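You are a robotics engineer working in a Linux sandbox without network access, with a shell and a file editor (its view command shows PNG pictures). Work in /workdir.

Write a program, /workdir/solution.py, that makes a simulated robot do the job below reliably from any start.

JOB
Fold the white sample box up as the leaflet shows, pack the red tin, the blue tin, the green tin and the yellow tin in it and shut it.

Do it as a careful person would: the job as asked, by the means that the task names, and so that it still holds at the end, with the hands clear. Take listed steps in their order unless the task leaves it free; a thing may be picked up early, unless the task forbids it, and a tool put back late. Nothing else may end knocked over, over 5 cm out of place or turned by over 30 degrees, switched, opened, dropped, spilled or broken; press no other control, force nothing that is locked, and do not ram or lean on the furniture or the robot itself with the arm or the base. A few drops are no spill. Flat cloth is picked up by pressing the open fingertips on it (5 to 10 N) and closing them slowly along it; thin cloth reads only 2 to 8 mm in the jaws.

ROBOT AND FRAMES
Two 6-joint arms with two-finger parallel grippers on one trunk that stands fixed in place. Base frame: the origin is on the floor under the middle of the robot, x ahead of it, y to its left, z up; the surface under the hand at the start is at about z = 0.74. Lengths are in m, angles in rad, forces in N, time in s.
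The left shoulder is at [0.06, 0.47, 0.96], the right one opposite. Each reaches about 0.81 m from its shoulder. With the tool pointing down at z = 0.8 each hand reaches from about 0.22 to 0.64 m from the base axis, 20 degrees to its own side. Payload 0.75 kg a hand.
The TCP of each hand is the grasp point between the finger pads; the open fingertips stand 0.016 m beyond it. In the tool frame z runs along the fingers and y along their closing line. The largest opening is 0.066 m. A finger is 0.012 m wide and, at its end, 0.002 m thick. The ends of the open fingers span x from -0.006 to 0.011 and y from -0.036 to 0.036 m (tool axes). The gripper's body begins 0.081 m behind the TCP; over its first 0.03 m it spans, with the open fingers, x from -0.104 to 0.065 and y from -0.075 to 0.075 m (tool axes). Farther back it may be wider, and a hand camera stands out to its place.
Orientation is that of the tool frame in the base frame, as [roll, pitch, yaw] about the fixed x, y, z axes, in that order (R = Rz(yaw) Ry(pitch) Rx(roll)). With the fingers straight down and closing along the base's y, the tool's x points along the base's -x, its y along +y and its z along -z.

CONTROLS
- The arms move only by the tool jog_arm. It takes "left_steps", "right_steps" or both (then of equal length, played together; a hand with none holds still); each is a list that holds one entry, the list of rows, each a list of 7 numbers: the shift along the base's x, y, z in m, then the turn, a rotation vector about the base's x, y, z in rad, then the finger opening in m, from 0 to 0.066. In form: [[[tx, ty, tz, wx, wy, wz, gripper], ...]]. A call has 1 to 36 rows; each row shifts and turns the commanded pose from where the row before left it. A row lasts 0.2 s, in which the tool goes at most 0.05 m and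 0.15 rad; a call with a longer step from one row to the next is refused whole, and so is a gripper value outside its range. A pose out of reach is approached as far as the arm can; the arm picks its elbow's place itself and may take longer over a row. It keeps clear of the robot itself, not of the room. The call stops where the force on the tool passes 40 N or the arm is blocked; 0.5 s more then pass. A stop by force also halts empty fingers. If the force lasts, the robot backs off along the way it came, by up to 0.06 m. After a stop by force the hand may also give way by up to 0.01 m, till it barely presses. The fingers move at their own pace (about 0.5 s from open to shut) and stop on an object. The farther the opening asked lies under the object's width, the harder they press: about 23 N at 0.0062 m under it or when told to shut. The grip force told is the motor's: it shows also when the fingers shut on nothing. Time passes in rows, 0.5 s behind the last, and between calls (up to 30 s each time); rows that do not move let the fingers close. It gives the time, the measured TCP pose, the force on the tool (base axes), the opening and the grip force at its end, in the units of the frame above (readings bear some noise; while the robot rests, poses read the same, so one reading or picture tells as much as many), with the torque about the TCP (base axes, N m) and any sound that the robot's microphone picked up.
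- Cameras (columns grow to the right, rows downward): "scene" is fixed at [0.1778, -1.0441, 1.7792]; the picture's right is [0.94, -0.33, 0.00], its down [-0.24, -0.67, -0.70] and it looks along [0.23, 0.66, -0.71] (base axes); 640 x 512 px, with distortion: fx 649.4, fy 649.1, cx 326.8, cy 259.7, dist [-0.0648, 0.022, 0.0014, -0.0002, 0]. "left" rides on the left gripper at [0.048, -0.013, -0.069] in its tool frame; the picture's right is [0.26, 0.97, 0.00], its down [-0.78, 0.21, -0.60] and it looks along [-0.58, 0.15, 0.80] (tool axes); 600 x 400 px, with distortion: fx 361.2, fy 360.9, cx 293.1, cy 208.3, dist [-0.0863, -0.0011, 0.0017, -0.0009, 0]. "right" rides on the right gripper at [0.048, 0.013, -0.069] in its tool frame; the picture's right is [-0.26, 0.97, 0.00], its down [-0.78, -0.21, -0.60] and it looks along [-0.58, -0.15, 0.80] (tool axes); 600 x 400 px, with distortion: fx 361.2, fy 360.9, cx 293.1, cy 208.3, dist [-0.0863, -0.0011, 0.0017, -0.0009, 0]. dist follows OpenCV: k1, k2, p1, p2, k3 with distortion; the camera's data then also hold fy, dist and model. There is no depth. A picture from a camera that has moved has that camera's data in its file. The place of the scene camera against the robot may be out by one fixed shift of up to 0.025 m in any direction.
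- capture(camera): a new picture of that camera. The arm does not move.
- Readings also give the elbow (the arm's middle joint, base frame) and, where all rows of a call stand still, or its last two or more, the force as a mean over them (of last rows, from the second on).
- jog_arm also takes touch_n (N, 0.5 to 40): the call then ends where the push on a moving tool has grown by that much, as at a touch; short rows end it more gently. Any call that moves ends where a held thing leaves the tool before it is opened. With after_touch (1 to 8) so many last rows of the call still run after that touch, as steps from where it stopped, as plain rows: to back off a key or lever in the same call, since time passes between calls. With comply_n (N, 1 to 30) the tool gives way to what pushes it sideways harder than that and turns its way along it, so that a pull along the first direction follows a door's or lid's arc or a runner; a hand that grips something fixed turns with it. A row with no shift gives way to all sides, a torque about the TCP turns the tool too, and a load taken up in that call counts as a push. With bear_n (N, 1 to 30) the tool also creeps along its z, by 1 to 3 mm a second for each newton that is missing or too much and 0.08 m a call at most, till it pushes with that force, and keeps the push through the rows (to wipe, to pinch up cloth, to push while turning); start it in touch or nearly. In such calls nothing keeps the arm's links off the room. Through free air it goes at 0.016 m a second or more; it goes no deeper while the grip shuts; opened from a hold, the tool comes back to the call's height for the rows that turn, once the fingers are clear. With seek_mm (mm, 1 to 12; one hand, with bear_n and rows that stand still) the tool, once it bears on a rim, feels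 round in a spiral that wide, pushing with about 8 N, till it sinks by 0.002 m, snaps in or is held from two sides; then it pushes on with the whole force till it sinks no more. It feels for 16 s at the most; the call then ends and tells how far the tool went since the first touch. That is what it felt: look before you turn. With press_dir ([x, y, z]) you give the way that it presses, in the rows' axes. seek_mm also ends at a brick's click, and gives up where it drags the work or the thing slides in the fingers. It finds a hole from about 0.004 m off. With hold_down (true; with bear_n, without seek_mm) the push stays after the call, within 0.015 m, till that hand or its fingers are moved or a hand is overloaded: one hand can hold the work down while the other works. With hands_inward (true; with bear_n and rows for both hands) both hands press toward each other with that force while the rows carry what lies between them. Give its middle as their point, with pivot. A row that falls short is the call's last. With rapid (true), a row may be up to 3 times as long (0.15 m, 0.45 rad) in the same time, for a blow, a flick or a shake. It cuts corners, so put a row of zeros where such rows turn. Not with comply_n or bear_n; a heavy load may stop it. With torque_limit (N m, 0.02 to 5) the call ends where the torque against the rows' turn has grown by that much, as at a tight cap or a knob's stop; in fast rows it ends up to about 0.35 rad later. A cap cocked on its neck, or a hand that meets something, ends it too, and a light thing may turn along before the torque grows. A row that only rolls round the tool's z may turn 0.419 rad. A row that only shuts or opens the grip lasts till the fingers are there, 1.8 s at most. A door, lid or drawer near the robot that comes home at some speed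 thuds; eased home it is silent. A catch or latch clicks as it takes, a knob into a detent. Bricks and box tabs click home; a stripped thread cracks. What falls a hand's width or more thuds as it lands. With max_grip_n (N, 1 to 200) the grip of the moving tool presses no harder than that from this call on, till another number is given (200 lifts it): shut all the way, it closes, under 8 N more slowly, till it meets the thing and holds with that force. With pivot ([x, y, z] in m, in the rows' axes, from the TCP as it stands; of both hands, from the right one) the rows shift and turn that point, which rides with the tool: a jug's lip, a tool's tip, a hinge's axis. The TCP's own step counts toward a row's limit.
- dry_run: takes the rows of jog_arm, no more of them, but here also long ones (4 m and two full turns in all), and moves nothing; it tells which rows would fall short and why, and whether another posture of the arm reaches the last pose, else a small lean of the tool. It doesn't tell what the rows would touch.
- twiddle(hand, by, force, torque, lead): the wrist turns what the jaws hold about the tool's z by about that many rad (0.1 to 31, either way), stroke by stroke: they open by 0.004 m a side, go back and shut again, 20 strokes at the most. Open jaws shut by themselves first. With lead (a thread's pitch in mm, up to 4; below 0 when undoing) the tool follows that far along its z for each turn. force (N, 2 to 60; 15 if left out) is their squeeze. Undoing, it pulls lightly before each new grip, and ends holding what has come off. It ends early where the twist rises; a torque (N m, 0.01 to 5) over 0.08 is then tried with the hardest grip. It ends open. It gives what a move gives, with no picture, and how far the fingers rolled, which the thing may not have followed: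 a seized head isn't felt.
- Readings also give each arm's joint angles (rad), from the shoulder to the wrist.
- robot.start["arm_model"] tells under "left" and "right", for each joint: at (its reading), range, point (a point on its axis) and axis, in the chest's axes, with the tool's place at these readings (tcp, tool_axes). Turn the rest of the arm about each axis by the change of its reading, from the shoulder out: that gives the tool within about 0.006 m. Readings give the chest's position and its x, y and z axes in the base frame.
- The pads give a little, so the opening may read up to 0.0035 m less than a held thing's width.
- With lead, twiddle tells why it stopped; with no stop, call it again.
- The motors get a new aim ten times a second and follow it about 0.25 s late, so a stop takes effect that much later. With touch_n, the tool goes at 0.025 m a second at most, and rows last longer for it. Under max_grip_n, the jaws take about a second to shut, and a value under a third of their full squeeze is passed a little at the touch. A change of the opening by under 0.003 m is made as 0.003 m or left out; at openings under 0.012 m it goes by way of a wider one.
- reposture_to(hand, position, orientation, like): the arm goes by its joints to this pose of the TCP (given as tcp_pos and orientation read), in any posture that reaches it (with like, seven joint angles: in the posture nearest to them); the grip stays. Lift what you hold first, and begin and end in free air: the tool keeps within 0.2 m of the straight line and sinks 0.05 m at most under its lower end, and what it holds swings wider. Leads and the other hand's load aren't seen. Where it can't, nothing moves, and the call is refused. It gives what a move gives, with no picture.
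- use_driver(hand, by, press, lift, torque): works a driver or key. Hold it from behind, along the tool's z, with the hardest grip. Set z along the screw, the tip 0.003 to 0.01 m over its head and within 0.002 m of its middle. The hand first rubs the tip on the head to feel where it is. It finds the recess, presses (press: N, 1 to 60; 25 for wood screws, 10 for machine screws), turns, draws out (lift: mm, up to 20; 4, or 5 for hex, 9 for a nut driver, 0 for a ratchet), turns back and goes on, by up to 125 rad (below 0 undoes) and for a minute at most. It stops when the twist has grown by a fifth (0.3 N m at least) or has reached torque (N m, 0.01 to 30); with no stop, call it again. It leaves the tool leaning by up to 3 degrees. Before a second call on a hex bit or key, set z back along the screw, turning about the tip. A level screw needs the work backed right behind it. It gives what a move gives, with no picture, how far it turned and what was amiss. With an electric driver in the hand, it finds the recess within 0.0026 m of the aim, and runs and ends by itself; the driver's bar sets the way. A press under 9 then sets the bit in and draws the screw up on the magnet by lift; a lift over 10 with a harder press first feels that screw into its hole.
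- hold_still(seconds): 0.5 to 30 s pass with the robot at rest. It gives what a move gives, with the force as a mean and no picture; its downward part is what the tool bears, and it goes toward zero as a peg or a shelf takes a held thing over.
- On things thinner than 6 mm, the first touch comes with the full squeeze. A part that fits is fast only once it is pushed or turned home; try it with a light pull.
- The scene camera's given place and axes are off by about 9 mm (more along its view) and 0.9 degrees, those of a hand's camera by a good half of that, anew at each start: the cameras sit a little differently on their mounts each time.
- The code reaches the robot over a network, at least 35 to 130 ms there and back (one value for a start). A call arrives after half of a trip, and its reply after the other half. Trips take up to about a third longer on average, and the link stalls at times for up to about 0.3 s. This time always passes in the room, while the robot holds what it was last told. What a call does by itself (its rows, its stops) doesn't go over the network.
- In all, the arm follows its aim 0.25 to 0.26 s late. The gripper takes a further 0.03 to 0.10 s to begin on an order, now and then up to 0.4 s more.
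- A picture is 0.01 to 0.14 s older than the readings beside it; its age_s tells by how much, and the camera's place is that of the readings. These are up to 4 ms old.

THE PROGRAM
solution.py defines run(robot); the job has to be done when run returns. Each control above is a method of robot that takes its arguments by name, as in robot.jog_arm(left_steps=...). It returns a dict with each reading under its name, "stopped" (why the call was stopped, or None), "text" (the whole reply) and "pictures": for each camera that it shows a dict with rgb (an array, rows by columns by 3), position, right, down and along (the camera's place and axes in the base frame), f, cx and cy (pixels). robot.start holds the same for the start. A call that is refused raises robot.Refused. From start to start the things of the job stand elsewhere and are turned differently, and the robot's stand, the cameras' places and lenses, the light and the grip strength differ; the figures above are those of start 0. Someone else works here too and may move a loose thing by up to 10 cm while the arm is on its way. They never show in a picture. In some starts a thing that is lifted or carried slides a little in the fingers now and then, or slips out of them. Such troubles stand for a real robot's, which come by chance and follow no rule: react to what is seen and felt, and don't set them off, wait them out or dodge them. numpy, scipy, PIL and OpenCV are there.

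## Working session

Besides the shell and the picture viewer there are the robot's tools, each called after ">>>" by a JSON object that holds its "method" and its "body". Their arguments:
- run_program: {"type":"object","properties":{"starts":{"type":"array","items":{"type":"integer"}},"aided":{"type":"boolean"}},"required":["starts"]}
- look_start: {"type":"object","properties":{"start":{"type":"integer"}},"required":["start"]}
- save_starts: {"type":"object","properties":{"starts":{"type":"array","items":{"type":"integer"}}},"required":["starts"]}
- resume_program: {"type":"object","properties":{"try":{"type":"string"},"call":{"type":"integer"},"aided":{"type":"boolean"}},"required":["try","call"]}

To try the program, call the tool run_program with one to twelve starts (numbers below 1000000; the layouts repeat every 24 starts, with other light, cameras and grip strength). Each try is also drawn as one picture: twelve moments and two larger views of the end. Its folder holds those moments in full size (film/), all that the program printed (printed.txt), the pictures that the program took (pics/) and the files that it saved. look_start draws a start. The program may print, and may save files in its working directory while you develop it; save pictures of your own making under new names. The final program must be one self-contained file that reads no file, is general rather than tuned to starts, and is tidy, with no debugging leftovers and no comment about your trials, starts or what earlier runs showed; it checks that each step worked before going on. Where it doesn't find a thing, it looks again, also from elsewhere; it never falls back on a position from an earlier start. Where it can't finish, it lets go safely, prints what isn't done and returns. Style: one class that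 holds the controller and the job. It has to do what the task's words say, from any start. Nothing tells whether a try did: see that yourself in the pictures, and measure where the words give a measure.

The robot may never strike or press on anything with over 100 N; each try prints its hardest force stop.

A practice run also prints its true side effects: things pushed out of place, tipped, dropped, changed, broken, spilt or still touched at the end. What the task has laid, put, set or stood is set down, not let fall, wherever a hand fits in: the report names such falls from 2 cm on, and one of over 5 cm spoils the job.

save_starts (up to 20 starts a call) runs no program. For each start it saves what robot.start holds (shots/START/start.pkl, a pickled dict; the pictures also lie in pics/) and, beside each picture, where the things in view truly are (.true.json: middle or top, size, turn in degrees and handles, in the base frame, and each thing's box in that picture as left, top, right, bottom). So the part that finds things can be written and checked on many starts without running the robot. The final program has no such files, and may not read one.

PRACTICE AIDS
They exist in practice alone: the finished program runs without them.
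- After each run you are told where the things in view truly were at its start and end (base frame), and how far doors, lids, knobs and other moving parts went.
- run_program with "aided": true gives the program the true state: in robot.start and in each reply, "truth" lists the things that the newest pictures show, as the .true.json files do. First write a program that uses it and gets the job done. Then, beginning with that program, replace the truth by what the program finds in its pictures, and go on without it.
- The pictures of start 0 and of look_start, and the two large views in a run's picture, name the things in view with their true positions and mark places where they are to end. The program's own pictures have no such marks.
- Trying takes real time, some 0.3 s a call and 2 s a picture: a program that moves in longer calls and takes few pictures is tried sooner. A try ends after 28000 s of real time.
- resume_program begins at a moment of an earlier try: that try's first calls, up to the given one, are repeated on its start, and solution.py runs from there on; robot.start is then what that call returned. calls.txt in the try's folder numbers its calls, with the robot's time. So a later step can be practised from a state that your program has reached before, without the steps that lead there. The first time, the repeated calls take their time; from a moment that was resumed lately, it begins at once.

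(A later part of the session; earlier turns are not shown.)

```bash
cd /workdir; cat dev/fold.py
```

```text
    # ------------------------------------------------------------------ handling the box

    @staticmethod
    def finger_at(point, axes, toward, opening=OPEN):
        """The pose that has one fingertip at a point and the other one toward a direction from it."""
        return point + axes[:, 1] * np.sign(axes[:, 1] @ toward) * opening / 2, axes, opening

    def corner_at(self, point, axes, toward, opening=OPEN):
        """The pose that has the lower corner of one fingertip at a point."""
        return self.finger_at(point + CORNER * axes[:, 0] * np.sign(axes[2, 0]), axes, toward, opening)

    @staticmethod
    def shifted(pose, shift):
        return pose[0] + shift, *pose[1:3], 0 * Z

    @staticmethod
    def dwell(pose, seconds):
        return [pose] * round(seconds / ROW)

    def work(self, hand, poses, step=0.006, **options):
        """Moves one hand while the other one, if it holds the box down, bears against its pushes."""
        holder = OTHER[hand]
        tracks = {hand: self.line(hand, poses, step)}
        if self.force[holder][2] == -HOLD:
            tracks[holder] = [(self.goal[holder], self.grip[holder], -HOLD * Z - force * [0.7, 0.7, 0])
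                              for _, _, force in tracks[hand]]
        self.drive(tracks, **options)

    def perform(self, hand, wishes, path, step=0.006, moving=None):
        """Goes to the start of path(axes) and along it, with the first wished axes that suit; returns them."""
        axes = self.choose(hand, wishes, path, moving)
        poses = path(axes)
        self.travel(hand, *poses[0][:3])
        self.work(hand, poses[1:], step)
        return axes

    def lift_off(self, hand, height=0.05):
        place, axes = self.tip(hand, self.goal[hand])
        self.move(hand, (place, axes, self.grip[hand], 0 * Z), (place + 0.006 * Z, axes), (place + height * Z, axes),
                  step=0.012)

    def back_off(self, first):
        """After a stop, lets go of the card and draws the hands back along their fingers, but for one that holds."""
        for hand in (first, OTHER[first]):
            place, axes = self.tip(hand)
            near = self.free_gap(hand, self.joints(hand), self.grip[hand], self.card_points()) < 0.02
            if near and not self.force[hand].any():
                opening = min(self.reading[hand + "_grip_width"] + 0.012 * (hand == first), OPEN)
                with contextlib.suppress(Stopped):
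                    self.move(hand, *self.dwell((place, axes, max(opening, 0), 0 * Z), 0.6),
                              (place - 0.04 * axes[:, 2] + 0.01 * Z, axes))

    def dragging(self, places, axes):
        """Poses that come down on the card with the shut fingers, drag it through some places and rise again."""
        pulls = 3.5 * self.unit(np.gradient(places, axis=0))
        first, last = (places[0], axes, 0, -7 * Z), (places[-1], axes, 0, -7 * Z)
        return [self.shifted(first, 0.06 * Z), self.shifted(first, 0.006 * Z), self.shifted(first, 0),
                *self.dwell(first, 0.6), *((place, axes, 0, pull - 7 * Z) for place, pull in zip(places, pulls)),
                *self.dwell(last, 0.6), self.shifted(last, 0), self.shifted(last, 0.06 * Z)]

    def reaching(self, hand, place, tilt):
        """Tool axes that lean away from a hand's shoulder toward a place, the best first."""
        x, y, _ = place - SHOULDER[hand]
        return self.around(np.degrees(np.arctan2(y, x) - self.box_yaw()), tilt, (30, 20))

    def slide_blank(self):
        """Drags the blank under the fingertips, by both its ends, to its working place."""
        middle, yaw = self.at(0, 0, 2), self.box_yaw()
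        shift = np.r_[self.bench - middle[:2], 0]
        shares = np.linspace(0, 1, int((np.linalg.norm(shift) + 0.25 * abs(yaw)) / 0.005) + 4)
        corners = [self.on("inner", (x, -166, -1.5)) for x in (-85, 85)]
        flat = all(z < TABLE + 0.009 and y > self.bench[1] - 0.2 for _, y, z in corners)
        tracks = {}
        self.park("left")
        for hand, y in (("right", -142 if flat else -20), ("left", 260)):
            places = [middle + shift * [share, min(1.5 * share, 1), 0]
                      + self.turn(-Z * yaw * share) @ (self.at(0, y, 2) - middle) for share in shares]
            path = functools.partial(self.dragging, np.array(places))
            poses = path(self.choose(hand, self.reaching(hand, np.mean(places, axis=0), 25), path))
            self.travel(hand, *poses[0][:3])
            tracks[hand] = self.line(hand, poses[1:], 0.01)
        self.drive(tracks)

    def slide_tray(self):
        """Draws the box by its locked front wall to its working place."""
        place, back = self.at(0, -78, 24), self.turn(-Z * self.box_yaw())
        end = np.r_[self.bench, self.box_place[2]] + back @ (place - self.box_place)

        def path(axes):
            return [(place + 0.04 * Z, axes, 0.035), (place, axes, 0.035), *self.dwell((place, axes, 0.006), 1),
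                    *self.dwell((end, back @ axes, 0.006), 0.6), *self.dwell((end, back @ axes, 0.035), 1),
                    (end + 0.04 * Z, back @ axes, 0.035)]

        self.park("left")
        self.perform("right", self.around(0, 10, (0, 10)), path)

    def in_place(self, allowed):
        return np.abs(self.box_place[:2] - self.bench).max() < allowed and abs(self.box_yaw()) < 7 * allowed

    def place_box(self, hand, allowed=0.014):
        """Looks at the box, and slides it to its working place, square to the robot, if it is not there."""
        for more in (0, 0, 0.003, 0.006, 0.01, 0.015):
            self.park(OTHER[hand])
            self.look(hand)
            if self.in_place(allowed + more):
                return
            try:
                self.slide_tray() if self.front_rolled() else self.slide_blank()
                self.box_place, self.box_axes = np.r_[self.bench, TABLE + CARD / 2], np.eye(3)
            except Stopped:
                self.back_off("right")
        raise Unfinished("the box could not be slid to where both hands reach it")

    def holds(self, hand, x, y):
        miss = np.abs(self.tip(hand)[0] - self.at(x, y, 5))
        return self.force[hand].any() and np.all(miss < [0.015, 0.015, 0.008]) and abs(self.box_yaw()) < 0.18

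    def hold(self, hand, x, y):
        """Holds the box's floor down with the shut fingers."""
        if self.holds(hand, x, y):
            return
        if self.force[OTHER[hand]].any():
            self.clear()
        self.park(OTHER[hand])
        if self.force[hand].any():
            self.lift_off(hand, 0.07)
        self.place_box(hand)
        self.park(OTHER[hand])
        place = self.at(x, y, 2)
        self.perform(hand, self.around(-80 * SIDE[hand], 40),
                     lambda axes: [(place + height * Z, axes, 0) for height in (0.06, 0.006, 0.002, 0)], 0.01)
        self.press(hand, -HOLD * Z)

    def pull_cloth(self, hand, place):
        """Pinches the cloth beside the blank and pulls it away, the harder the longer it sticks."""
        def path(axes):
            pinch = [(place, axes, opening, -5 * Z) for opening in np.linspace(OPEN, 0, 8)]
            return [self.shifted(pinch[0], 0.07 * (X + Z)), self.shifted(pinch[0], 0.05 * Z),
                    self.shifted(pinch[0], 0.008 * Z), *self.dwell(pinch[0], 0.6), *pinch, *self.dwell(pinch[-1], 1),
                    self.shifted(pinch[-1], 0.006 * Z)]

        axes = self.perform(hand, self.around(-20 * SIDE[hand], 45, (20, 15)), path, 0.008)
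        for number, pull in enumerate(np.linspace(4, 16, 14)):
            x = self.tip(hand)[0][0]
            if x < place[0] + 0.06:
                aim = np.array([x + 0.01, place[1] + 0.008 * (-1) ** number, TABLE + 0.012])
                self.work(hand, self.dwell((aim, axes, 0, pull * (X + 0.25 * Z)), 0.6))
        here = self.tip(hand)[0]
        self.work(hand, [*self.dwell((here, axes, OPEN, 0 * Z), 1), (here + 0.07 * Z, axes)])

    def free_blank(self):
        """Pulls a cloth that lies on the blank's far edge, or under it, back to its own side of the table."""
        for _ in range(7):
            self.park("right")
            self.look("left")
            views = []
            for y, azimuth in ((150, -10), (50, -35), (-40, -50)):
                self.point_camera("left", self.at(130, y, 0), azimuth, 25, 0.3)
                views.append(self.snap("left"))
            cloth, apart = self.find_cloth(views)
            bare = cloth[apart > 0.016]
            if np.sum(apart < 0.012) < 3 or not len(bare):
                return
            nearest = np.argsort(np.linalg.norm(bare - cloth[apart.argmin()], axis=1))[:20]
            x, y, _ = self.in_box(bare[nearest].mean(0))
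            hand = "left" if y > -10 else "right"
            try:
                self.hold(OTHER[hand], -50, np.clip(y, -50, 50))
                self.look(hand)
                self.pull_cloth(hand, self.at(x, y, 2))
            except Stopped:
                self.back_off(hand)
            self.clear()

    def achieve(self, what, hand, spot, panels, plan, *arguments, tries=6, effort=1.0):
        """With the box held down at a spot, looks at it and does to some panels what plan() names, till that is None.

        A move that has to be repeated is made with more force, and one that was stopped with less.
        """
        self.effort, last = {hand: effort, OTHER[hand]: 1.0}, None
        for attempt in range(tries + 1):
            try:
                self.hold(OTHER[hand], *spot)
                self.look(hand, panels)
                action = plan()
                if action is None:
                    return
                if attempt < tries and self.holds(OTHER[hand], *spot):
                    self.effort[hand] *= 1.12 if action == last else 1
                    self.touched, last = panels, action
                    action(hand, *arguments)
            except Stopped:
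                last = None
                self.back_off(hand)
        raise Unfinished(what)

    # ------------------------------------------------------------------ sides and ears

    def side_wishes(self, hand, sign, tilt=30):
        lean = self.turn(self.box_axes[:, 1] * np.radians(6 * sign))
        return [lean @ axes for axes in self.around(-90 * SIDE[hand], tilt, (0, 10))]

    def pry_side(self, hand, name, sign):
        """Eases a flat side's edge off the table with a fingertip, then takes it lower and lifts it slowly."""
        inward = -sign * self.box_axes[:, 0]
        self.effort[hand] = min(self.effort[hand], 1.15)

        def pose(axes, depth, angle, push=0, lift=0):
            point = self.on(name, (sign * (130.8 - depth), -48, -1.5), angle)
            return *self.corner_at(point, axes, inward), self.panel_axes(name, angle) @ [-sign * push, 0, lift]

        def stages(axes, first, last, count):
            return [pose(axes, *stage) for stage in np.linspace(first, last, count)]

        def path(axes):
            first, last = pose(axes, -6, 0), pose(axes, 0, 35)
            take = [*self.dwell(first, 0.6), *self.dwell(pose(axes, -5, 0, 0, -4), 0.6),
                    *self.dwell(pose(axes, 1, 0, 11, -3), 1.2)]
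            return [self.shifted(first, 0.02 * Z), *take, *self.dwell(pose(axes, 1, 7, 10, 3.5), 1.2),
                    *stages(axes, (1, 6, 8, 1), (-5, 5, 0, 0), 8), *take, *self.dwell(pose(axes, 1, 8, 11, 4), 0.8),
                    *stages(axes, (1, 16, 11, 5.5), (1, 46, 11, 8), 60), *self.dwell(pose(axes, 1, 46, 11, 8), 2),
                    last, self.shifted(last, 0.008 * Z - 0.025 * inward)]

        self.perform(hand, self.side_wishes(hand, sign, 40), path, 0.003)
        self.expect({name: 22})

    def sweep_side(self, hand, name, sign):
        """Sweeps a side that is off the table past upright with the inside of a finger."""
        inward, now = -sign * self.box_axes[:, 0], self.angle(name)

        def pose(axes, angle, push=0):
            point = self.on(name, (sign * 130.8, -45, -1.5), angle) - 0.012 * Z
            if angle > 90:
                point = self.on(name, (sign * 118.8, -45, -1.5), angle)
            point[2] = max(point[2], TABLE + 0.001)
            return *self.finger_at(point, axes, inward), push * self.face(name, max(angle, 60))

        def path(axes):
            first = pose(axes, now)
            return [self.shifted(first, 0.03 * Z - 0.009 * inward),
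                    *self.dwell(self.shifted(first, -0.009 * inward), 0.6), first,
                    *(pose(axes, angle, 5) for angle in np.linspace(now, 125, 10)), *self.dwell(pose(axes, 125, 5), 1),
                    pose(axes, 90), pose(axes, 50), self.shifted(pose(axes, 50), 0.035 * Z)]

        self.perform(hand, self.side_wishes(hand, sign), path, 0.005)
        self.expect({name: 65})

    def crease_side(self, hand, name, sign):
        """Presses a side nearly flat onto the floor, so that it springs back to upright."""
        inward, now = -sign * self.box_axes[:, 0], self.angle(name)

        def pose(axes, angle, push=0, off=0):
            point = self.on(name, (sign * 121, -45, -1.5), angle) - off * inward
            return *self.corner_at(point, axes, inward, 0.02 + off), push * self.face(name, angle)

        def path(axes):
            first, last = pose(axes, now, 0, 0.012), pose(axes, 85, 0, 0.008)
            return [self.shifted(first, 0.03 * Z), first, pose(axes, max(now, 90), 2),
                    pose(axes, 120, 4), *(pose(axes, *stage) for stage in np.linspace((135, 5), (160, 12), 25)),
                    *self.dwell(pose(axes, 160, 12), 5), pose(axes, 135), pose(axes, 100), pose(axes, 85), last,
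                    self.shifted(last, 0.03 * Z)]

        ears = name.replace("side", "front ear"), name.replace("side", "back ear")
        self.touched += ears
        self.perform(hand, self.side_wishes(hand, sign), path, 0.005)
        self.expect({name: 90} | dict.fromkeys(ears, -40))

    def lift_side(self, which):
        name = "side " + which
        self.achieve(f"the {which} side does not come off the table", "right", (0, -35), (name,),
                     lambda: self.pry_side if self.angle(name) < 11 else None, name, -SIDE[which],
                     tries=8, effort=1.0 if which == "left" else 0.75)

    def fold_side(self, which):
        name = "side " + which

        def plan():
            return self.sweep_side if self.angle(name) < 50 else self.crease_side if self.angle(name) < 84 else None

        self.achieve(f"the {which} side is not upright", "right", (0, -3), (name,), plan, name, -SIDE[which])

    def turn_ear(self, hand, name, side):
        """Pinches an ear from above and turns it well past square."""
        x, y = np.sign(self.outlines[self.names.index(name)].mean(0))
        first = max(self.angle(name), -10)

        def pose(axes, ear, wall, opening=0.001):
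            return (self.on(name, (x * 119, y * 105, 0), {name: ear, side: wall}),
                    axes @ self.turn(-Z * np.radians(x * y * max(ear, -10))), opening)
< truncated lines 291-342 >
..., 1]
        under = self.on("inner", (0, -149.5, -1.5)) * [1, 1, 0] + (TABLE + 0.003) * Z

        def pose(axes, angles, push, y=-140):
            angles = self.front_at(angles)
            return (*self.finger_at(self.on("inner", (0, y, -1.5), angles), axes, inward, 0.036),
                    push * self.face("inner", angles))

        def path(axes):
            first, last = self.finger_at(under, axes, inward, 0.036), pose(axes, (44, 35, 5), 0)
            return [self.shifted(first, 0.04 * Z - 0.02 * inward),
                    *self.dwell(self.shifted(first, -0.02 * inward), 0.6), first,
                    pose(axes, (20, 25, 10), 2.5, -147.5), pose(axes, (45, 30, 12), 2.5, -143),
                    pose(axes, (70, 30, 12), 2.5), *self.dwell(pose(axes, (88, 32, 10), 3), 1.6),
                    pose(axes, (90, 55, 10), 6), *self.dwell(pose(axes, (90, 80, 10), 7), 3),
                    pose(axes, (88, 55, 8), 0), pose(axes, (70, 42, 6), 0), last,
                    self.shifted(last, 0.05 * Z - 0.02 * inward)]

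        self.perform(hand, [self.box_axes @ self.pointing(90, 40, 90)], path, 0.005)
        self.expect(self.front_at((50, 45, 6)))

    def roll_front(self, hand):
        """Rolls the inner wall over the ears with one finger while the other one backs the front wall.

        Where the rim's inner crease gives way before its outer one, the fingers keep closer to the wall.
        """
        across, inward, _ = self.box_axes.T
        front, rim, inner = now = [self.angle(name) for name in FRONT]
        close = inner > rim + 22

        def between(axes, near, far):
            closing = self.unit(far - near)
            return ((near + far) / 2, self.tool_axes(np.cross(closing, across), closing * (axes[:, 1] @ inward)),
                    np.linalg.norm(far - near))

        def on_inner(angles, off=0):
            y = np.interp(sum(angles), [180, 250], [-145.5, -152.5]) if close else -152.5
            return self.on("inner", (0, y, -1.5 - off), self.front_at(angles))

        def behind(axes, angles, off=0):
            return between(axes, on_inner(angles, off) - 0.04 * self.unit(inward + Z), on_inner(angles, off))

        def gaping(axes, angle, off):
            near = self.on("front", (0, -104, -1.5 - off), angle)
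            return between(axes, near, near + 0.06 * self.unit(inward + 0.84 * Z))

        def astride(axes, angles, height, off):
            push = self.unit(self.face("inner", self.front_at(angles)) * [1, sum(angles) < 180, 1])
            return (*between(axes, self.on("front", (0, -81.5 - height, -1.5 - off), angles[0]), on_inner(angles)),
                    push * np.interp(sum(angles), [140, 180, 220, 260], [3, 5, 4, 0]))

        def approach(axes):
            if rim + inner > 90:
                first = gaping(axes, min(front, 50), 8)
                return [self.shifted(first, -0.04 * first[1][:, 2]), first, gaping(axes, 70, 2), gaping(axes, 86, 1)]
            first = behind(axes, now, 14)
            stages = [now] if close else [(max(front, wall), rim + 10, inner) for wall in (55, 72)]
            return [self.shifted(first, 0.03 * Z), first, *(behind(axes, angles) for angles in stages)]

        def path(axes):
            return [*approach(axes),
                    *(astride(axes, angles, height, off) for *angles, height, off in (CLOSE_ROLL if close else ROLL)
                      if sum(angles[1:]) > min(rim + inner - 5, 100)),
                    *(self.over_front(axes, height, min(opening, 19) if close else opening, push)
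                      for height, opening, push in ROLL_END)]

        return self.perform(hand, self.around(0, 0, (0, 0)), path, 0.004, "front")

    def over_front(self, axes, height, opening, push):
        """The pose with the fingers straight down on both sides of the front wall, the outer one against it."""
        return (self.at(0, opening / 2 - 83.5, height), self.tool_axes(self.box_axes @ [0, -0.04, -1], axes[:, 1]),
                opening / 1000, -push * Z)

    def rocking(self, axes, height, force):
        """Poses that pinch the front wall and rock along it, so that the card can slip between the fingers."""
        place, axes = self.over_front(axes, height, 10, 0)[:2]
        return [(place, self.turn(angle * self.box_axes[:, 1]) @ axes, 0, force)
                for angle in (0, 0, 0, 0.12, 0.12, -0.12, -0.12, 0, 0)]

    def squeeze_front(self, hand, axes, height):
        """Squeezes the rolled wall together, with a new grip lower down while it sticks; returns its width in mm."""
        self.work(hand, self.dwell(self.rocking(axes, height, 0 * Z)[0], 2.4))
        for pull in (2, 4, 6, 8, None):
            width = 1000 * self.reading[hand + "_grip_width"]
            if width < 9.5 or pull is None:
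                return width
            self.work(hand, [*self.dwell(self.over_front(axes, 4, width + 5, 3), 1.2),
                             *self.dwell(self.rocking(axes, 5, Z)[0], 1),
                             *2 * self.rocking(axes, 5, pull * (0.5 * Z - self.box_axes[:, 1]))])

    def seat_front(self, hand, axes):
        """Pushes the squeezed wall down with a light grip until its tabs click, then slides the fingers up again."""
        try:
            self.move(hand, self.rocking(axes, 7, -4 * Z)[0], rest=2, max_grip_n=5)
            for push in (8, 11, 14):
                if self.clicks < 2 and self.tip(hand)[0][2] > TABLE + 0.0035:
                    self.move(hand, *self.rocking(axes, 3, -push * Z))
            self.press(hand, 0 * Z)
        finally:
            self.move(hand, *self.dwell(self.over_front(axes, 7, 15, 0), 0.8), self.over_front(axes, 17, 15, 0),
                      max_grip_n=200)

    def lock_front(self, hand):
        """Rolls the wall, squeezes it together and seats its tabs in the floor."""
        if not self.front_rolled():
            axes = self.roll_front(hand)
        else:
            axes = self.perform(hand, self.around(0, 0, (0, 0)), lambda axes: [
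                self.shifted(self.over_front(axes, height, 50, 0), -0.006 * self.box_axes[:, 1]) for height in (60, 7)])
        for height in (7, 15, 15, 15, 15):
            width = self.squeeze_front(hand, axes, height)
            self.expect(LOCKED if 5.5 < width < 9.5 else self.front_at((51, 55, 55)))
            if width > 5.5:
                self.seat_front(hand, axes)
            if self.clicks > 1 or not self.front_rolled():
                break
        self.move(hand, *self.dwell(self.over_front(axes, 10, 15, 0), 0.6 * (width <= 5.5)),
                  *self.dwell((*self.over_front(axes, 16, 10, 0)[:2], 0.03), 0.6))
        self.lift_off(hand)

    def fold_front(self):
        def plan():
            if self.clicks > 1 and self.front_rolled():
                return None
            if self.angle("front") > 30:
                return self.lock_front
            return self.pry_front if self.on("inner", (0, -163, -1.5))[2] < TABLE + 0.009 else self.raise_front

        self.clicks = 0
        self.achieve("the front wall is not locked", "right", (0, 50), FRONT, plan, tries=9)
        self.expect(LOCKED)

    # ------------------------------------------------------------------ back wall, wings and flap

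    @staticmethod
    def lid_at(back, lid, flap=None):
        return {"back": back, "lid": lid} | ({} if flap is None else {"flap": flap})

    def pry_lid(self, hand):
        """Lifts the flat lid by a fingertip on the edge of its flap."""
        def pose(axes, depth, angle, push=0.0, lift=0):
            angles = self.lid_at(0, angle, 0)
            lean = self.turn(self.box_axes[:, 0] * np.radians(-np.interp(angle, [0, 12, 55, 85], [13, 30, 22, 5])))
            return (*self.finger_at(self.on("flap", (0, 300.5 - depth, -1.5), angles), lean @ axes, -Y),
                    self.panel_axes("lid", angles) @ [0, -push, lift])

        def lift(axes):
            return [self.shifted(pose(axes, -6, 0), 0.03 * Z), *self.dwell(pose(axes, -6, 0), 0.6),
                    pose(axes, -4, 0, 0, -3), *self.dwell(pose(axes, 1, 0, 7, -4), 1), pose(axes, 1, 2, 7, 1),
                    pose(axes, 1, 6, 5, 1)]

        axes = self.perform(hand, self.around(0, 0, (0, 10)), lift, 0.003)
        self.work(hand, [*(pose(axes, 2, angle, 2, 1) for angle in (12, 25, 45, 65)),
                         *self.dwell(pose(axes, 2, 85, 2, 1), 3.6), pose(axes, 0, 85), pose(axes, -25, 80)], 0.008)
        self.expect(self.lid_at(0, 40))

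    def pull_lid(self, hand):
        """Pinches the lid from its end and pulls the back wall off the table by it."""
        now = self.angle("back"), self.angle("lid")
        raised = now[0], max(now[1], 40 - now[0])

        def pose(axes, back, lid, opening=0.0, pull=0, y=262):
            lid_axes = self.panel_axes("lid", self.lid_at(back, max(lid, 40 - back)))
            return (self.on("lid", (0, y, 0), self.lid_at(back, lid)), lid_axes @ self.panel_axes("lid").T @ axes,
                    opening, pull * lid_axes[:, 1])

        def path(axes):
            return [pose(axes, *now, OPEN, 0, 320), pose(axes, *now, OPEN), pose(axes, *raised, OPEN),
                    *self.dwell(pose(axes, *raised), 0.8), *self.dwell(pose(axes, 5, 85), 3.6 * (now[1] < 28)),
                    pose(axes, 5, 50, 0, 4), pose(axes, 25, 48, 0, 5), pose(axes, 45, 40, 0, 5),
                    *self.dwell(pose(axes, 65, 30, 0, 6), 3.6), pose(axes, 55, 25), pose(axes, 35, 27),
                    *self.dwell(pose(axes, 35, 27, 0.05), 0.8), pose(axes, 35, 27, 0.05, 0, 320)]

        self.perform(hand, [self.tool_axes(-self.panel_axes("lid")[:, 1], self.face("lid"))], path, 0.008, "back")
        self.expect(self.lid_at(30, 33))

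    def push_back(self, hand):
        """Slides the shut fingers down behind the lid and pushes the back wall upright."""
        start, now = (self.angle("back"), self.angle("lid")), max(self.angle("back"), 25)
        axes = self.box_axes @ self.pointing(-90, 38, 180)

        def pose(name, y, back, lid, off=5, push=0):
            angles = self.lid_at(back, lid)
            return self.on(name, (0, y, -off), angles), axes, 0, push * self.face(name, angles)

        self.travel(hand, *pose("lid", 325, *start, 40)[:3])
        self.work(hand, [pose("lid", 255, *start, 15), pose("lid", 220, now, 80 - now),
                         pose("lid", 140, now, 80 - now, 8), pose("back", 120, now, 0, 12),
                         pose("back", 114, now + 10, 0, 7, 3), pose("back", 112, 70, 0, 5, 4),
                         *self.dwell(pose("back", 110, 90, 0, 5, 6), 4.6), pose("back", 112, 70, 0),
                         (self.at(0, 170, 50), axes), (self.at(0, 260, 90), axes)], 0.008)
        self.expect(self.lid_at(45, 25))

    def fold_back(self):
        def plan():
            back, slope = self.angle("back"), self.angle("back") + self.angle("lid")
            if slope < 20:
                return self.pry_lid
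            return self.pull_lid if back < 18 or slope < 50 else self.push_back if back < 38 else None

        self.achieve("the back wall is not folded up", "left", (0, 12), ("back", "lid", "flap"), plan, tries=8)

    def twist(self, hand, name, point, bent, rest, lean=0):
        """Pinches a wing or the flap from the lid's end and turns it to the angles bent, then back to those of rest."""
        start = {panel: max(self.angle(panel), -10) for panel in bent}

        def pose(axes, angles, opening=0.001):
            share = (angles[name] - start[name]) / (bent[name] - start[name])
            turn = self.panel_axes(name, angles) @ self.turn(Z * np.radians(lean) * share) @ self.panel_axes(name).T
            return self.on(name, point, angles), turn @ axes, opening

        def turning(axes, first, last, count):
            return [pose(axes, {panel: first[panel] + (last[panel] - first[panel]) * k / count for panel in first})
                    for k in range(1, count + 1)]

        def path(axes):
            first, last = pose(axes, start, 0.05), pose(axes, rest, 0.03)
            return [self.shifted(first, -0.035 * axes[:, 2]), *self.dwell(first, 0.4),
                    *self.dwell(pose(axes, start), 0.8), *turning(axes, start, bent, 9),
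                    *self.dwell(pose(axes, bent), 3), *turning(axes, bent, rest, 4), *self.dwell(last, 0.8),
                    self.shifted(last, -0.045 * last[1][:, 2])]

        self.perform(hand, [self.tool_axes(-self.panel_axes(name)[:, 1], self.face(name))], path, 0.008, "back")
        self.expect(rest)

    def clip_wing(self, hand, name, sign):
        """Squeezes a half-folded wing flat onto the lid, so that it springs back to square."""
        now, upright = self.angle(name), {"lid": 82 - self.angle("back")}

        def pose(axes, wing, inset, off=0, lid=upright):
            angles = lid | {name: wing}
            near = self.on("lid", (sign * (87.2 - inset), 240, -1.5 - off), angles)
            far = self.on(name, (sign * 109, 240, -1.5 - off), angles)
            down, closing = -self.panel_axes("lid", angles)[:, 1], self.unit(far - near)
            inward = sign * np.cross(down, closing)
            tool = self.tool_axes(down + 0.29 * inward, closing * axes[1, 1])
            return ((near + far) / 2 - CORNER * tool[:, 0] * np.sign(tool[:, 0] @ inward), tool,
                    np.linalg.norm(far - near))

        def path(axes):
            first, flat = pose(axes, now, 8, 12, {}), pose(axes, 175, 22)[:2]
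            away = self.shifted(first, -0.03 * first[1][:, 2])
            return [away, first, pose(axes, now, 8, 0, {}), pose(axes, now, 8),
                    *(pose(axes, wing, np.interp(wing, [now, 150], [8, 22])) for wing in np.linspace(now, 165, 9)[1:]),
                    *self.dwell((*flat, 0), 4), *self.dwell((*flat, 0.02), 0.6),
                    *(pose(axes, wing, 18, 6) for wing in (140, 115, 90)), away]

        self.perform(hand, self.around(0, 0, (0, 0)), path, 0.006, "back")
        self.expect({name: 95, "lid": 32})

    def twist_wing(self, hand, name, sign):
        self.twist(hand, name, (sign * 108, 244, 0), {name: 130}, {name: 74}, -20 * sign)

    def fold_wing(self, which):
        name = "wing " + which

        def plan():
            return self.twist_wing if self.angle(name) < 55 else self.clip_wing if self.angle(name) < 88 else None

        self.achieve(f"the lid's {which} wing is not folded", "left", (0, 12), ("back", "lid", name), plan,
                     name, -SIDE[which])

    def twist_flap(self, hand):
        self.twist(hand, "flap", (-58, 284, 0), self.lid_at(17, 0, 123), self.lid_at(32, 22, 66))

    def fold_flap(self):
        """Folds the flap, and puts up the back wall again, which sinks under that."""
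        def plan():
            return self.twist_flap if self.angle("flap") < 45 else self.push_back if self.angle("back") < 36 else None

        self.achieve("the lid's flap is not folded", "left", (0, 12), ("back", "lid", "flap"), plan)
```

```bash
cd /workdir; cp old/tidy2.py solution.py; cat dev/xh.py dev/xl.py dev/xlib.py dev/xg.py; cat dev/job.py; cat dev/build.py dev/final.py dev/ed.py dev/f.sh dev/q.sh
```

```text
def close(s,hand="left"):
    for az,sl,d in ((-10,20,.17),(-60,65,.2)):
        try:
            s.point_camera(hand,s.at(122,65,3),az,sl,d); s.snap(hand); print(s.n,'snap',az,sl)
        except Hemmed: print('hemmed',az,sl)
def hold_at(s,hand,x,y):
    place=s.at(x,y,4)
    s.perform(hand, s.around(-80 * SIDE[hand], 45), lambda axes: [(place + height * Z, axes, 0) for height in (0.06, 0.008, 0.002, 0)], 0.01)
    s.press(hand, -HOLD * Z)
def pinch(s,hand,place,az=-15,tilt=25):
    def path(axes):
        pinch = [(place, axes, opening, -5 * Z) for opening in np.linspace(OPEN, 0, 8)]
        return [s.shifted(pinch[0], 0.06 * Z), s.shifted(pinch[0], 0.008 * Z), *s.dwell(pinch[0], 0.6), *pinch, *s.dwell(pinch[-1], 1), s.shifted(pinch[-1], 0.003 * Z)]
    return s.perform(hand, s.around(az, tilt, (20, 15)), path, 0.008)

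def exp(s):
    global LIMIT; LIMIT=2400
    s.hold("right",-30,30); s.look("left"); s.tell('held','right'); s.mark('held')
    name,hand="back ear right","left"; inward=-s.box_axes[:,1]
    def pose(axes,angle,push=0,y=108):
        return (*s.finger_at(s.on(name,(113,y,-1.5),angle),axes,inward,0.036),push*s.face(name,angle))
    def low(axes,y,push):
        return (*s.finger_at(s.at(114,y,0)*[1,1,0]+(TABLE+0.001)*Z,axes,inward,0.036),-push*Z)
    def path(axes):
        first=low(axes,131,0)
        return [s.shifted(first,0.04*Z),s.shifted(first,0.006*Z),*s.dwell(low(axes,131,3),0.6),*s.dwell(low(axes,114,2),0.6)]
    axes=s.perform(hand,[s.box_axes@s.pointing(-90,40,90)],path,0.005); s.tell('under','left'); s.snap('left'); print(round(time.time()-T0))
    for stages in (((20,1),(45,2)),((70,2),(95,3)),((120,3),(145,4),(145,4),(145,4),(145,4),(145,4))):
        s.work(hand,[pose(axes,*a) for a in stages]); s.tell(str(stages[-1]),'left'); s.snap('left'); print(round(time.time()-T0))
    s.mark('bent')
    last=pose(axes,70)
    s.work(hand,[pose(axes,120),pose(axes,95),last,s.shifted(last,0.05*Z)]); s.tell('left','left'); s.mark('let')
    s.expect({name:85}); close(s); s.tell(); print(round(time.time()-T0))
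def close(s,hand="left"):
    for az,sl,d in ((-10,20,.17),(-60,65,.2)):
        try:
            s.point_camera(hand,s.at(122,65,3),az,sl,d); s.snap(hand); print(s.n,'snap',az,sl)
        except Hemmed: print('hemmed',az,sl)
def hold_at(s,hand,x,y):
    place=s.at(x,y,4)
    s.perform(hand, s.around(-80 * SIDE[hand], 45), lambda axes: [(place + height * Z, axes, 0) for height in (0.06, 0.008, 0.002, 0)], 0.01)
    s.press(hand, -HOLD * Z)
def pinch(s,hand,place,az=-15,tilt=25):
    def path(axes):
        pinch = [(place, axes, opening, -5 * Z) for opening in np.linspace(OPEN, 0, 8)]
        return [s.shifted(pinch[0], 0.06 * Z), s.shifted(pinch[0], 0.008 * Z), *s.dwell(pinch[0], 0.6), *pinch, *s.dwell(pinch[-1], 1), s.shifted(pinch[-1], 0.003 * Z)]
    return s.perform(hand, s.around(az, tilt, (20, 15)), path, 0.008)

def shirt(s):
    t=s.tr.get('blue work t-shirt'); print('shirt',t['n'],t['centre'],rd(np.linalg.norm(np.array(t['centre'][:2])-[.716,-.020])*1000))

def way(s):
    place=s.at(174,28,0); place[2]=TABLE+0.005; A=s.pointing(60,45,60); p,a=s.tip("right",s.goal["right"])
    return [(p-0.10*Y+0.02*Z,a,0),(np.array([.46,-.10,.82]),s.pointing(60,35,60 if a[:,0]@s.pointing(60,35,0)[:,0]>0 else 90),0),(place+0.05*Z-0.06*Y-0.03*X,A,0),(place+0.025*Z-0.01*Y,A,0),(place,A,0)]
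def exp(s):
    global LIMIT; LIMIT=2400
    name,hand="back ear right","left"; bx,by,_=s.box_axes.T
    p0,a0=s.tip(hand,s.goal[hand])
    place=s.at(174,28,0); place[2]=TABLE+0.005; A=s.pointing(60,45,60)
    s.move("right",*way(s),step=0.012)
    s.press("right",-HOLD*Z); s.tell('pressed','left','right'); s.snap('left'); s.mark('pressed')
    for force in(3,6,9,12,15,15):
        now=(s.tip(hand)[0]-p0)@bx
        if now<-0.05: break
        s.work(hand,s.dwell((p0+(now-0.008)*bx+0.003*Z,a0,0,-force*bx),0.6))
        s.tell(f'pull {force}','left','right'); print(s.reading['left_grip_width'],s.reading['left_wrist_force'],round(time.time()-T0)); s.snap('left')
def close(s,hand="left"):
    for az,sl,d in ((-10,20,.17),(-60,65,.2)):
        try:
            s.point_camera(hand,s.at(122,65,3),az,sl,d); s.snap(hand); print(s.n,'snap',az,sl)
        except Hemmed: print('hemmed',az,sl)
def hold_at(s,hand,x,y):
    place=s.at(x,y,4)
    s.perform(hand, s.around(-80 * SIDE[hand], 45), lambda axes: [(place + height * Z, axes, 0) for height in (0.06, 0.008, 0.002, 0)], 0.01)
    s.press(hand, -HOLD * Z)
def pinch(s,hand,place,az=-15,tilt=25):
    def path(axes):
        pinch = [(place, axes, opening, -5 * Z) for opening in np.linspace(OPEN, 0, 8)]
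        return [s.shifted(pinch[0], 0.06 * Z), s.shifted(pinch[0], 0.008 * Z), *s.dwell(pinch[0], 0.6), *pinch, *s.dwell(pinch[-1], 1), s.shifted(pinch[-1], 0.003 * Z)]
    return s.perform(hand, s.around(az, tilt, (20, 15)), path, 0.008)

def shirt(s):
    t=s.tr.get('blue work t-shirt'); print('shirt',t['n'],t['centre'],rd(np.linalg.norm(np.array(t['centre'][:2])-[.716,-.020])*1000))
def close(s,hand="left"):
    for az,sl,d in ((-10,20,.17),(-60,65,.2)):
        try:
            s.point_camera(hand,s.at(122,65,3),az,sl,d); s.snap(hand); print(s.n,'snap',az,sl)
        except Hemmed: print('hemmed',az,sl)
def hold_at(s,hand,x,y):
    place=s.at(x,y,4)
    s.perform(hand, s.around(-80 * SIDE[hand], 45), lambda axes: [(place + height * Z, axes, 0) for height in (0.06, 0.008, 0.002, 0)], 0.01)
    s.press(hand, -HOLD * Z)
def pinch(s,hand,place,az=-15,tilt=25):
    def path(axes):
        pinch = [(place, axes, opening, -5 * Z) for opening in np.linspace(OPEN, 0, 8)]
        return [s.shifted(pinch[0], 0.06 * Z), s.shifted(pinch[0], 0.008 * Z), *s.dwell(pinch[0], 0.6), *pinch, *s.dwell(pinch[-1], 1), s.shifted(pinch[-1], 0.003 * Z)]
    return s.perform(hand, s.around(az, tilt, (20, 15)), path, 0.008)
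def exp(s):
    global LIMIT; LIMIT=2400
    s.park("left")
    hold_at(s,"right",100,5); s.tell('held','right'); s.mark('held')
    place=s.at(117,78,5)
    axes=pinch(s,"left",place); s.tell('pinched','left','right'); print(s.reading['left_grip_width'],time.time()-T0); s.snap('right'); s.mark('pinched')
    for pull in (3,6,9,12,12):
        here=s.tip('left')[0]
        s.work('left',s.dwell((np.r_[place[:2],here[2]+0.008],axes,0,pull*Z),0.8))
        s.tell(f'pull {pull}','left','right'); print(s.reading['left_grip_width'],s.reading['left_wrist_force'],round(time.time()-T0)); s.snap('right')
    s.snap('left')

    # ------------------------------------------------------------------ getting ready

    def viewpoint(self, hand, target, axes, distance):
        """Place of the fingertips at which the camera has a target in the free part of its picture."""
        ray = self.turn(CAMERA_TURN[hand]) @ self.unit([0, -0.18, 1])
        return target - axes @ (CAMERA_PLACE[hand] - TIP + distance * ray)

    def point_camera(self, hand, target, azimuth, slant, distance):
        """Has a camera look at a target toward an azimuth, slanting from straight down (degrees)."""
        to_tool = self.tool_axes(self.turn(CAMERA_TURN[hand]) @ [0, -0.1, 1], Y).T

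        def path(sight):
            axes = sight @ to_tool
            return [(target - distance * sight[:, 2] - axes @ (CAMERA_PLACE[hand] - TIP), axes, OPEN)]

        wishes = [self.pointing(azimuth, slant, roll) for roll in (0, 20, -20, 40, -40, 65, -65, 90)]
        self.travel(hand, *path(self.choose(hand, wishes, path, None, 0.03))[0])

    def sights(self, hand, panels):
        """Targets (mm from the box's middle), azimuths, slants and distances from which a hand sees some panels."""
        lid, side = self.angle("back") + self.angle("lid"), SIDE[hand]
        if hand == "left" and ("lid" in panels or lid > 15):
            target = (0, np.interp(lid, [100, 170], [110, 20]), 70)
            ways = (-10, 30, 0.34), (-90, 5, 0.35), (-45, 35, 0.36), (-25, 20, 0.39)
        else:
            x, y, _ = self.in_box(self.card_points()[self.card_panel == self.names.index(panels[0])].mean(0))
            target = (0.6 * x, np.clip(0.5 * y + 35 * side, -55, 55), 20)
            ways = (-90 * side, 28, 0.27), (-55 * side, 30, 0.28), (-110 * side, 38, 0.27), (-60 * side, 15, 0.38)
        return [(target, *way) for way in ways]

    def look(self, hand, panels=("floor",), sights=None):
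        """Fits the box to what a hand's camera shows of it; what was touched is looked at from two places."""
        views = []
        for target, azimuth, slant, distance in sights or self.sights(hand, panels):
            with contextlib.suppress(Hemmed):
                self.point_camera(hand, self.at(*target), azimuth + np.degrees(self.box_yaw()), slant, distance)
                views = [*views[-1:], self.snap(hand)]
                if len(views) > bool(self.touched) and self.recognise(views):
                    self.touched = ()
                    return
        raise Unfinished("the box was not recognised")

    def watch(self):
        """Looks at the box with the left hand, from where that is out of the right one's way."""
        ways = (-25, 30, 0.4), (-45, 25, 0.42), (-10, 35, 0.38), (-35, 35, 0.44)
        self.look("left", sights=[((0, 0, 20), *way) for way in ways])

    def look_for_blank(self):
        """Returns a view from high up in which the flat blank was found."""
        box = self.box_place, self.box_axes
        for hand, target in (("left", (0.46, 0.06)), ("right", (0.42, 0.0)), ("left", (0.36, 0.2)),
                             ("right", (0.4, -0.15)), ("left", (0.55, 0.1))):
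            self.park(OTHER[hand])
            axes = self.pointing(-50 * SIDE[hand], 0)
            self.travel(hand, self.viewpoint(hand, np.array([*target, TABLE]), axes, 0.38), axes, OPEN)
            view = self.snap(hand)
            if self.sight_blank(view, 180):
                return view
            self.box_place, self.box_axes = box
        raise Unfinished("the flat box was not found")

    def survey_poses(self, hand, count, seed):
        """Poses, as unlike one another as can be, from which the camera sees much of the blank."""
        random = np.random.default_rng(seed)
        card, poses = self.card_points(), []
        for _ in range(4000):
            azimuth, tilt, roll, distance = random.uniform([-90, -5, -180, 0.2], [90, 45, 180, 0.29])
            axes = self.pointing(azimuth - 50 * SIDE[hand], tilt, roll)
            place = self.viewpoint(hand, self.at(0, random.uniform(-50, 110), 0), axes, distance)
            q = self.joints_for(hand, place, axes)
            if (self.joint_room(q) > 0.12 and place[2] > 0.83 and self.camera(hand, q)[1][2] @ [0, -0.18, 1] < -0.7
                    and self.free_gap(hand, q, OPEN, card) > 0.05):
                poses.append((place, axes, q))
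            if len(poses) == 120:
                break
        chosen = poses[:1]
        while 0 < len(chosen) < count:
            chosen.append(max(poses, key=lambda a: min(np.linalg.norm((a[2] - b[2]) * [3, 2, 1, 1, 1, 0.5])
                                                       for b in chosen)))
        return sorted(chosen, key=lambda pose: pose[2][5])

    def survey(self, count):
        """Finds the blank and, from so many views of it by each camera, where the hands truly are."""
        for attempt in range(3):
            views = [self.look_for_blank()]
            for hand in HANDS:
                self.park(OTHER[hand])
                for place, axes, _ in self.survey_poses(hand, count + attempt, attempt):
                    self.travel(hand, place, axes)
                    views.append(self.snap(hand))
            if self.calibrate(views):
                return
        raise Unfinished("the arms could not be calibrated on the flat box")

    def get_ready(self):
        for hand in HANDS:
            self.take_over(hand)
        self.clear()
        self.survey(6)

    def lay_out(self):
        """Finds the tins, and from them the leaflet beyond and a working place for the box beside them."""
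        for colour in TINS:
            if colour not in self.tins:
                self.find_tin(colour)
        x, y = np.transpose(list(self.tins.values()))
        self.leaflet_foot = max(x.max(), np.median(x) + 0.117) + 0.075
        self.bench = np.array([BENCH[0], np.clip(y[np.argsort(np.abs(x - BENCH[0]))[:2]].max() + 0.24, BENCH[1], 0.03)])

    def bring_blank(self):
        """Brings the blank to its working place, where it lies flat on the bare table, and calibrates on it anew."""
        self.place_box("left", 0.009)
        self.free_blank()
        self.survey(9)
import sys,glob,pickle,base64,zlib,os
D=os.path.dirname(os.path.abspath(__file__))+'/'
PARTS=['core.py','plan.py','see.py','job.py','fold.py','pack.py']
def source(): return ''.join(open(D+p).read() for p in PARTS)
def rundir(run,start='*'): return sorted(glob.glob(f'/workdir/runs/{int(run):03d}_start{start}'))[0]
if __name__=='__main__':
    state=''
    if len(sys.argv)>2:
        st=pickle.load(open(rundir(sys.argv[2],sys.argv[3])+'/states.pkl','rb'))[int(sys.argv[4])]
        state=base64.b64encode(zlib.compress(pickle.dumps(st))).decode()
    src=source()+open(D+'devtail.py').read()+open(D+sys.argv[1]+'.py').read()+f'STATE={state!r}\n'
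    compile(src,'solution.py','exec'); open('/workdir/solution.py','w').write(src)
import sys,re,ast; sys.path.insert(0,'/workdir/dev')
import build
src=build.source().rstrip('\n')+'\n\n\ndef run(robot):\n    BoxPacker(robot).do_job()\n'
compile(src,'solution.py','exec'); open('/workdir/solution.py','w').write(src)
for i,l in enumerate(src.split('\n'),1):
    if len(l)>120: print(i,len(l),l)
tree=ast.parse(src)
names=[n.name for n in ast.walk(tree) if isinstance(n,ast.FunctionDef)]+[t.id for n in tree.body if isinstance(n,ast.Assign) for t in ast.walk(n.targets[0]) if isinstance(t,ast.Name)]
print('unused:',[n for n in set(names) if len(re.findall(r'\b'+n+r'\b',src))<2 and n not in('run','__init__')],len(src.split('\n')),'lines')
def sub(p,a,b,new):
    p='/workdir/dev/'+p+'.py'; t=open(p).read(); i=t.index(a); j=t.index(b,i) if b else len(t); open(p,'w').write(t[:i]+new+t[j:])
def rep(p,a,b):
    p='/workdir/dev/'+p+'.py'; t=open(p).read(); assert t.count(a)==1,(a,t.count(a)); open(p,'w').write(t.replace(a,b))
#!/bin/bash
python3 /workdir/dev/fake.py "$@" 2>&1 | grep -e why -e Unf -e '!!' -e Error -e ==
#!/bin/bash
# q.sh RUN START LO HI [names to drop]
grep -v -e '<travel' -e snap -e take_over -e ': fit' -e ': left' -e ': right' /workdir/runs/$(printf %03d $1)_start$2/notes.txt | awk -F: "\$1>=$3 && \$1<=$4" | sed -E "s/ (${5:-zz})\??=-?[0-9]+//g; s/ [a-zA-Z]+\??=-?[12]\b//g; s/ t0//" | cut -c1-${6:-150}
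```

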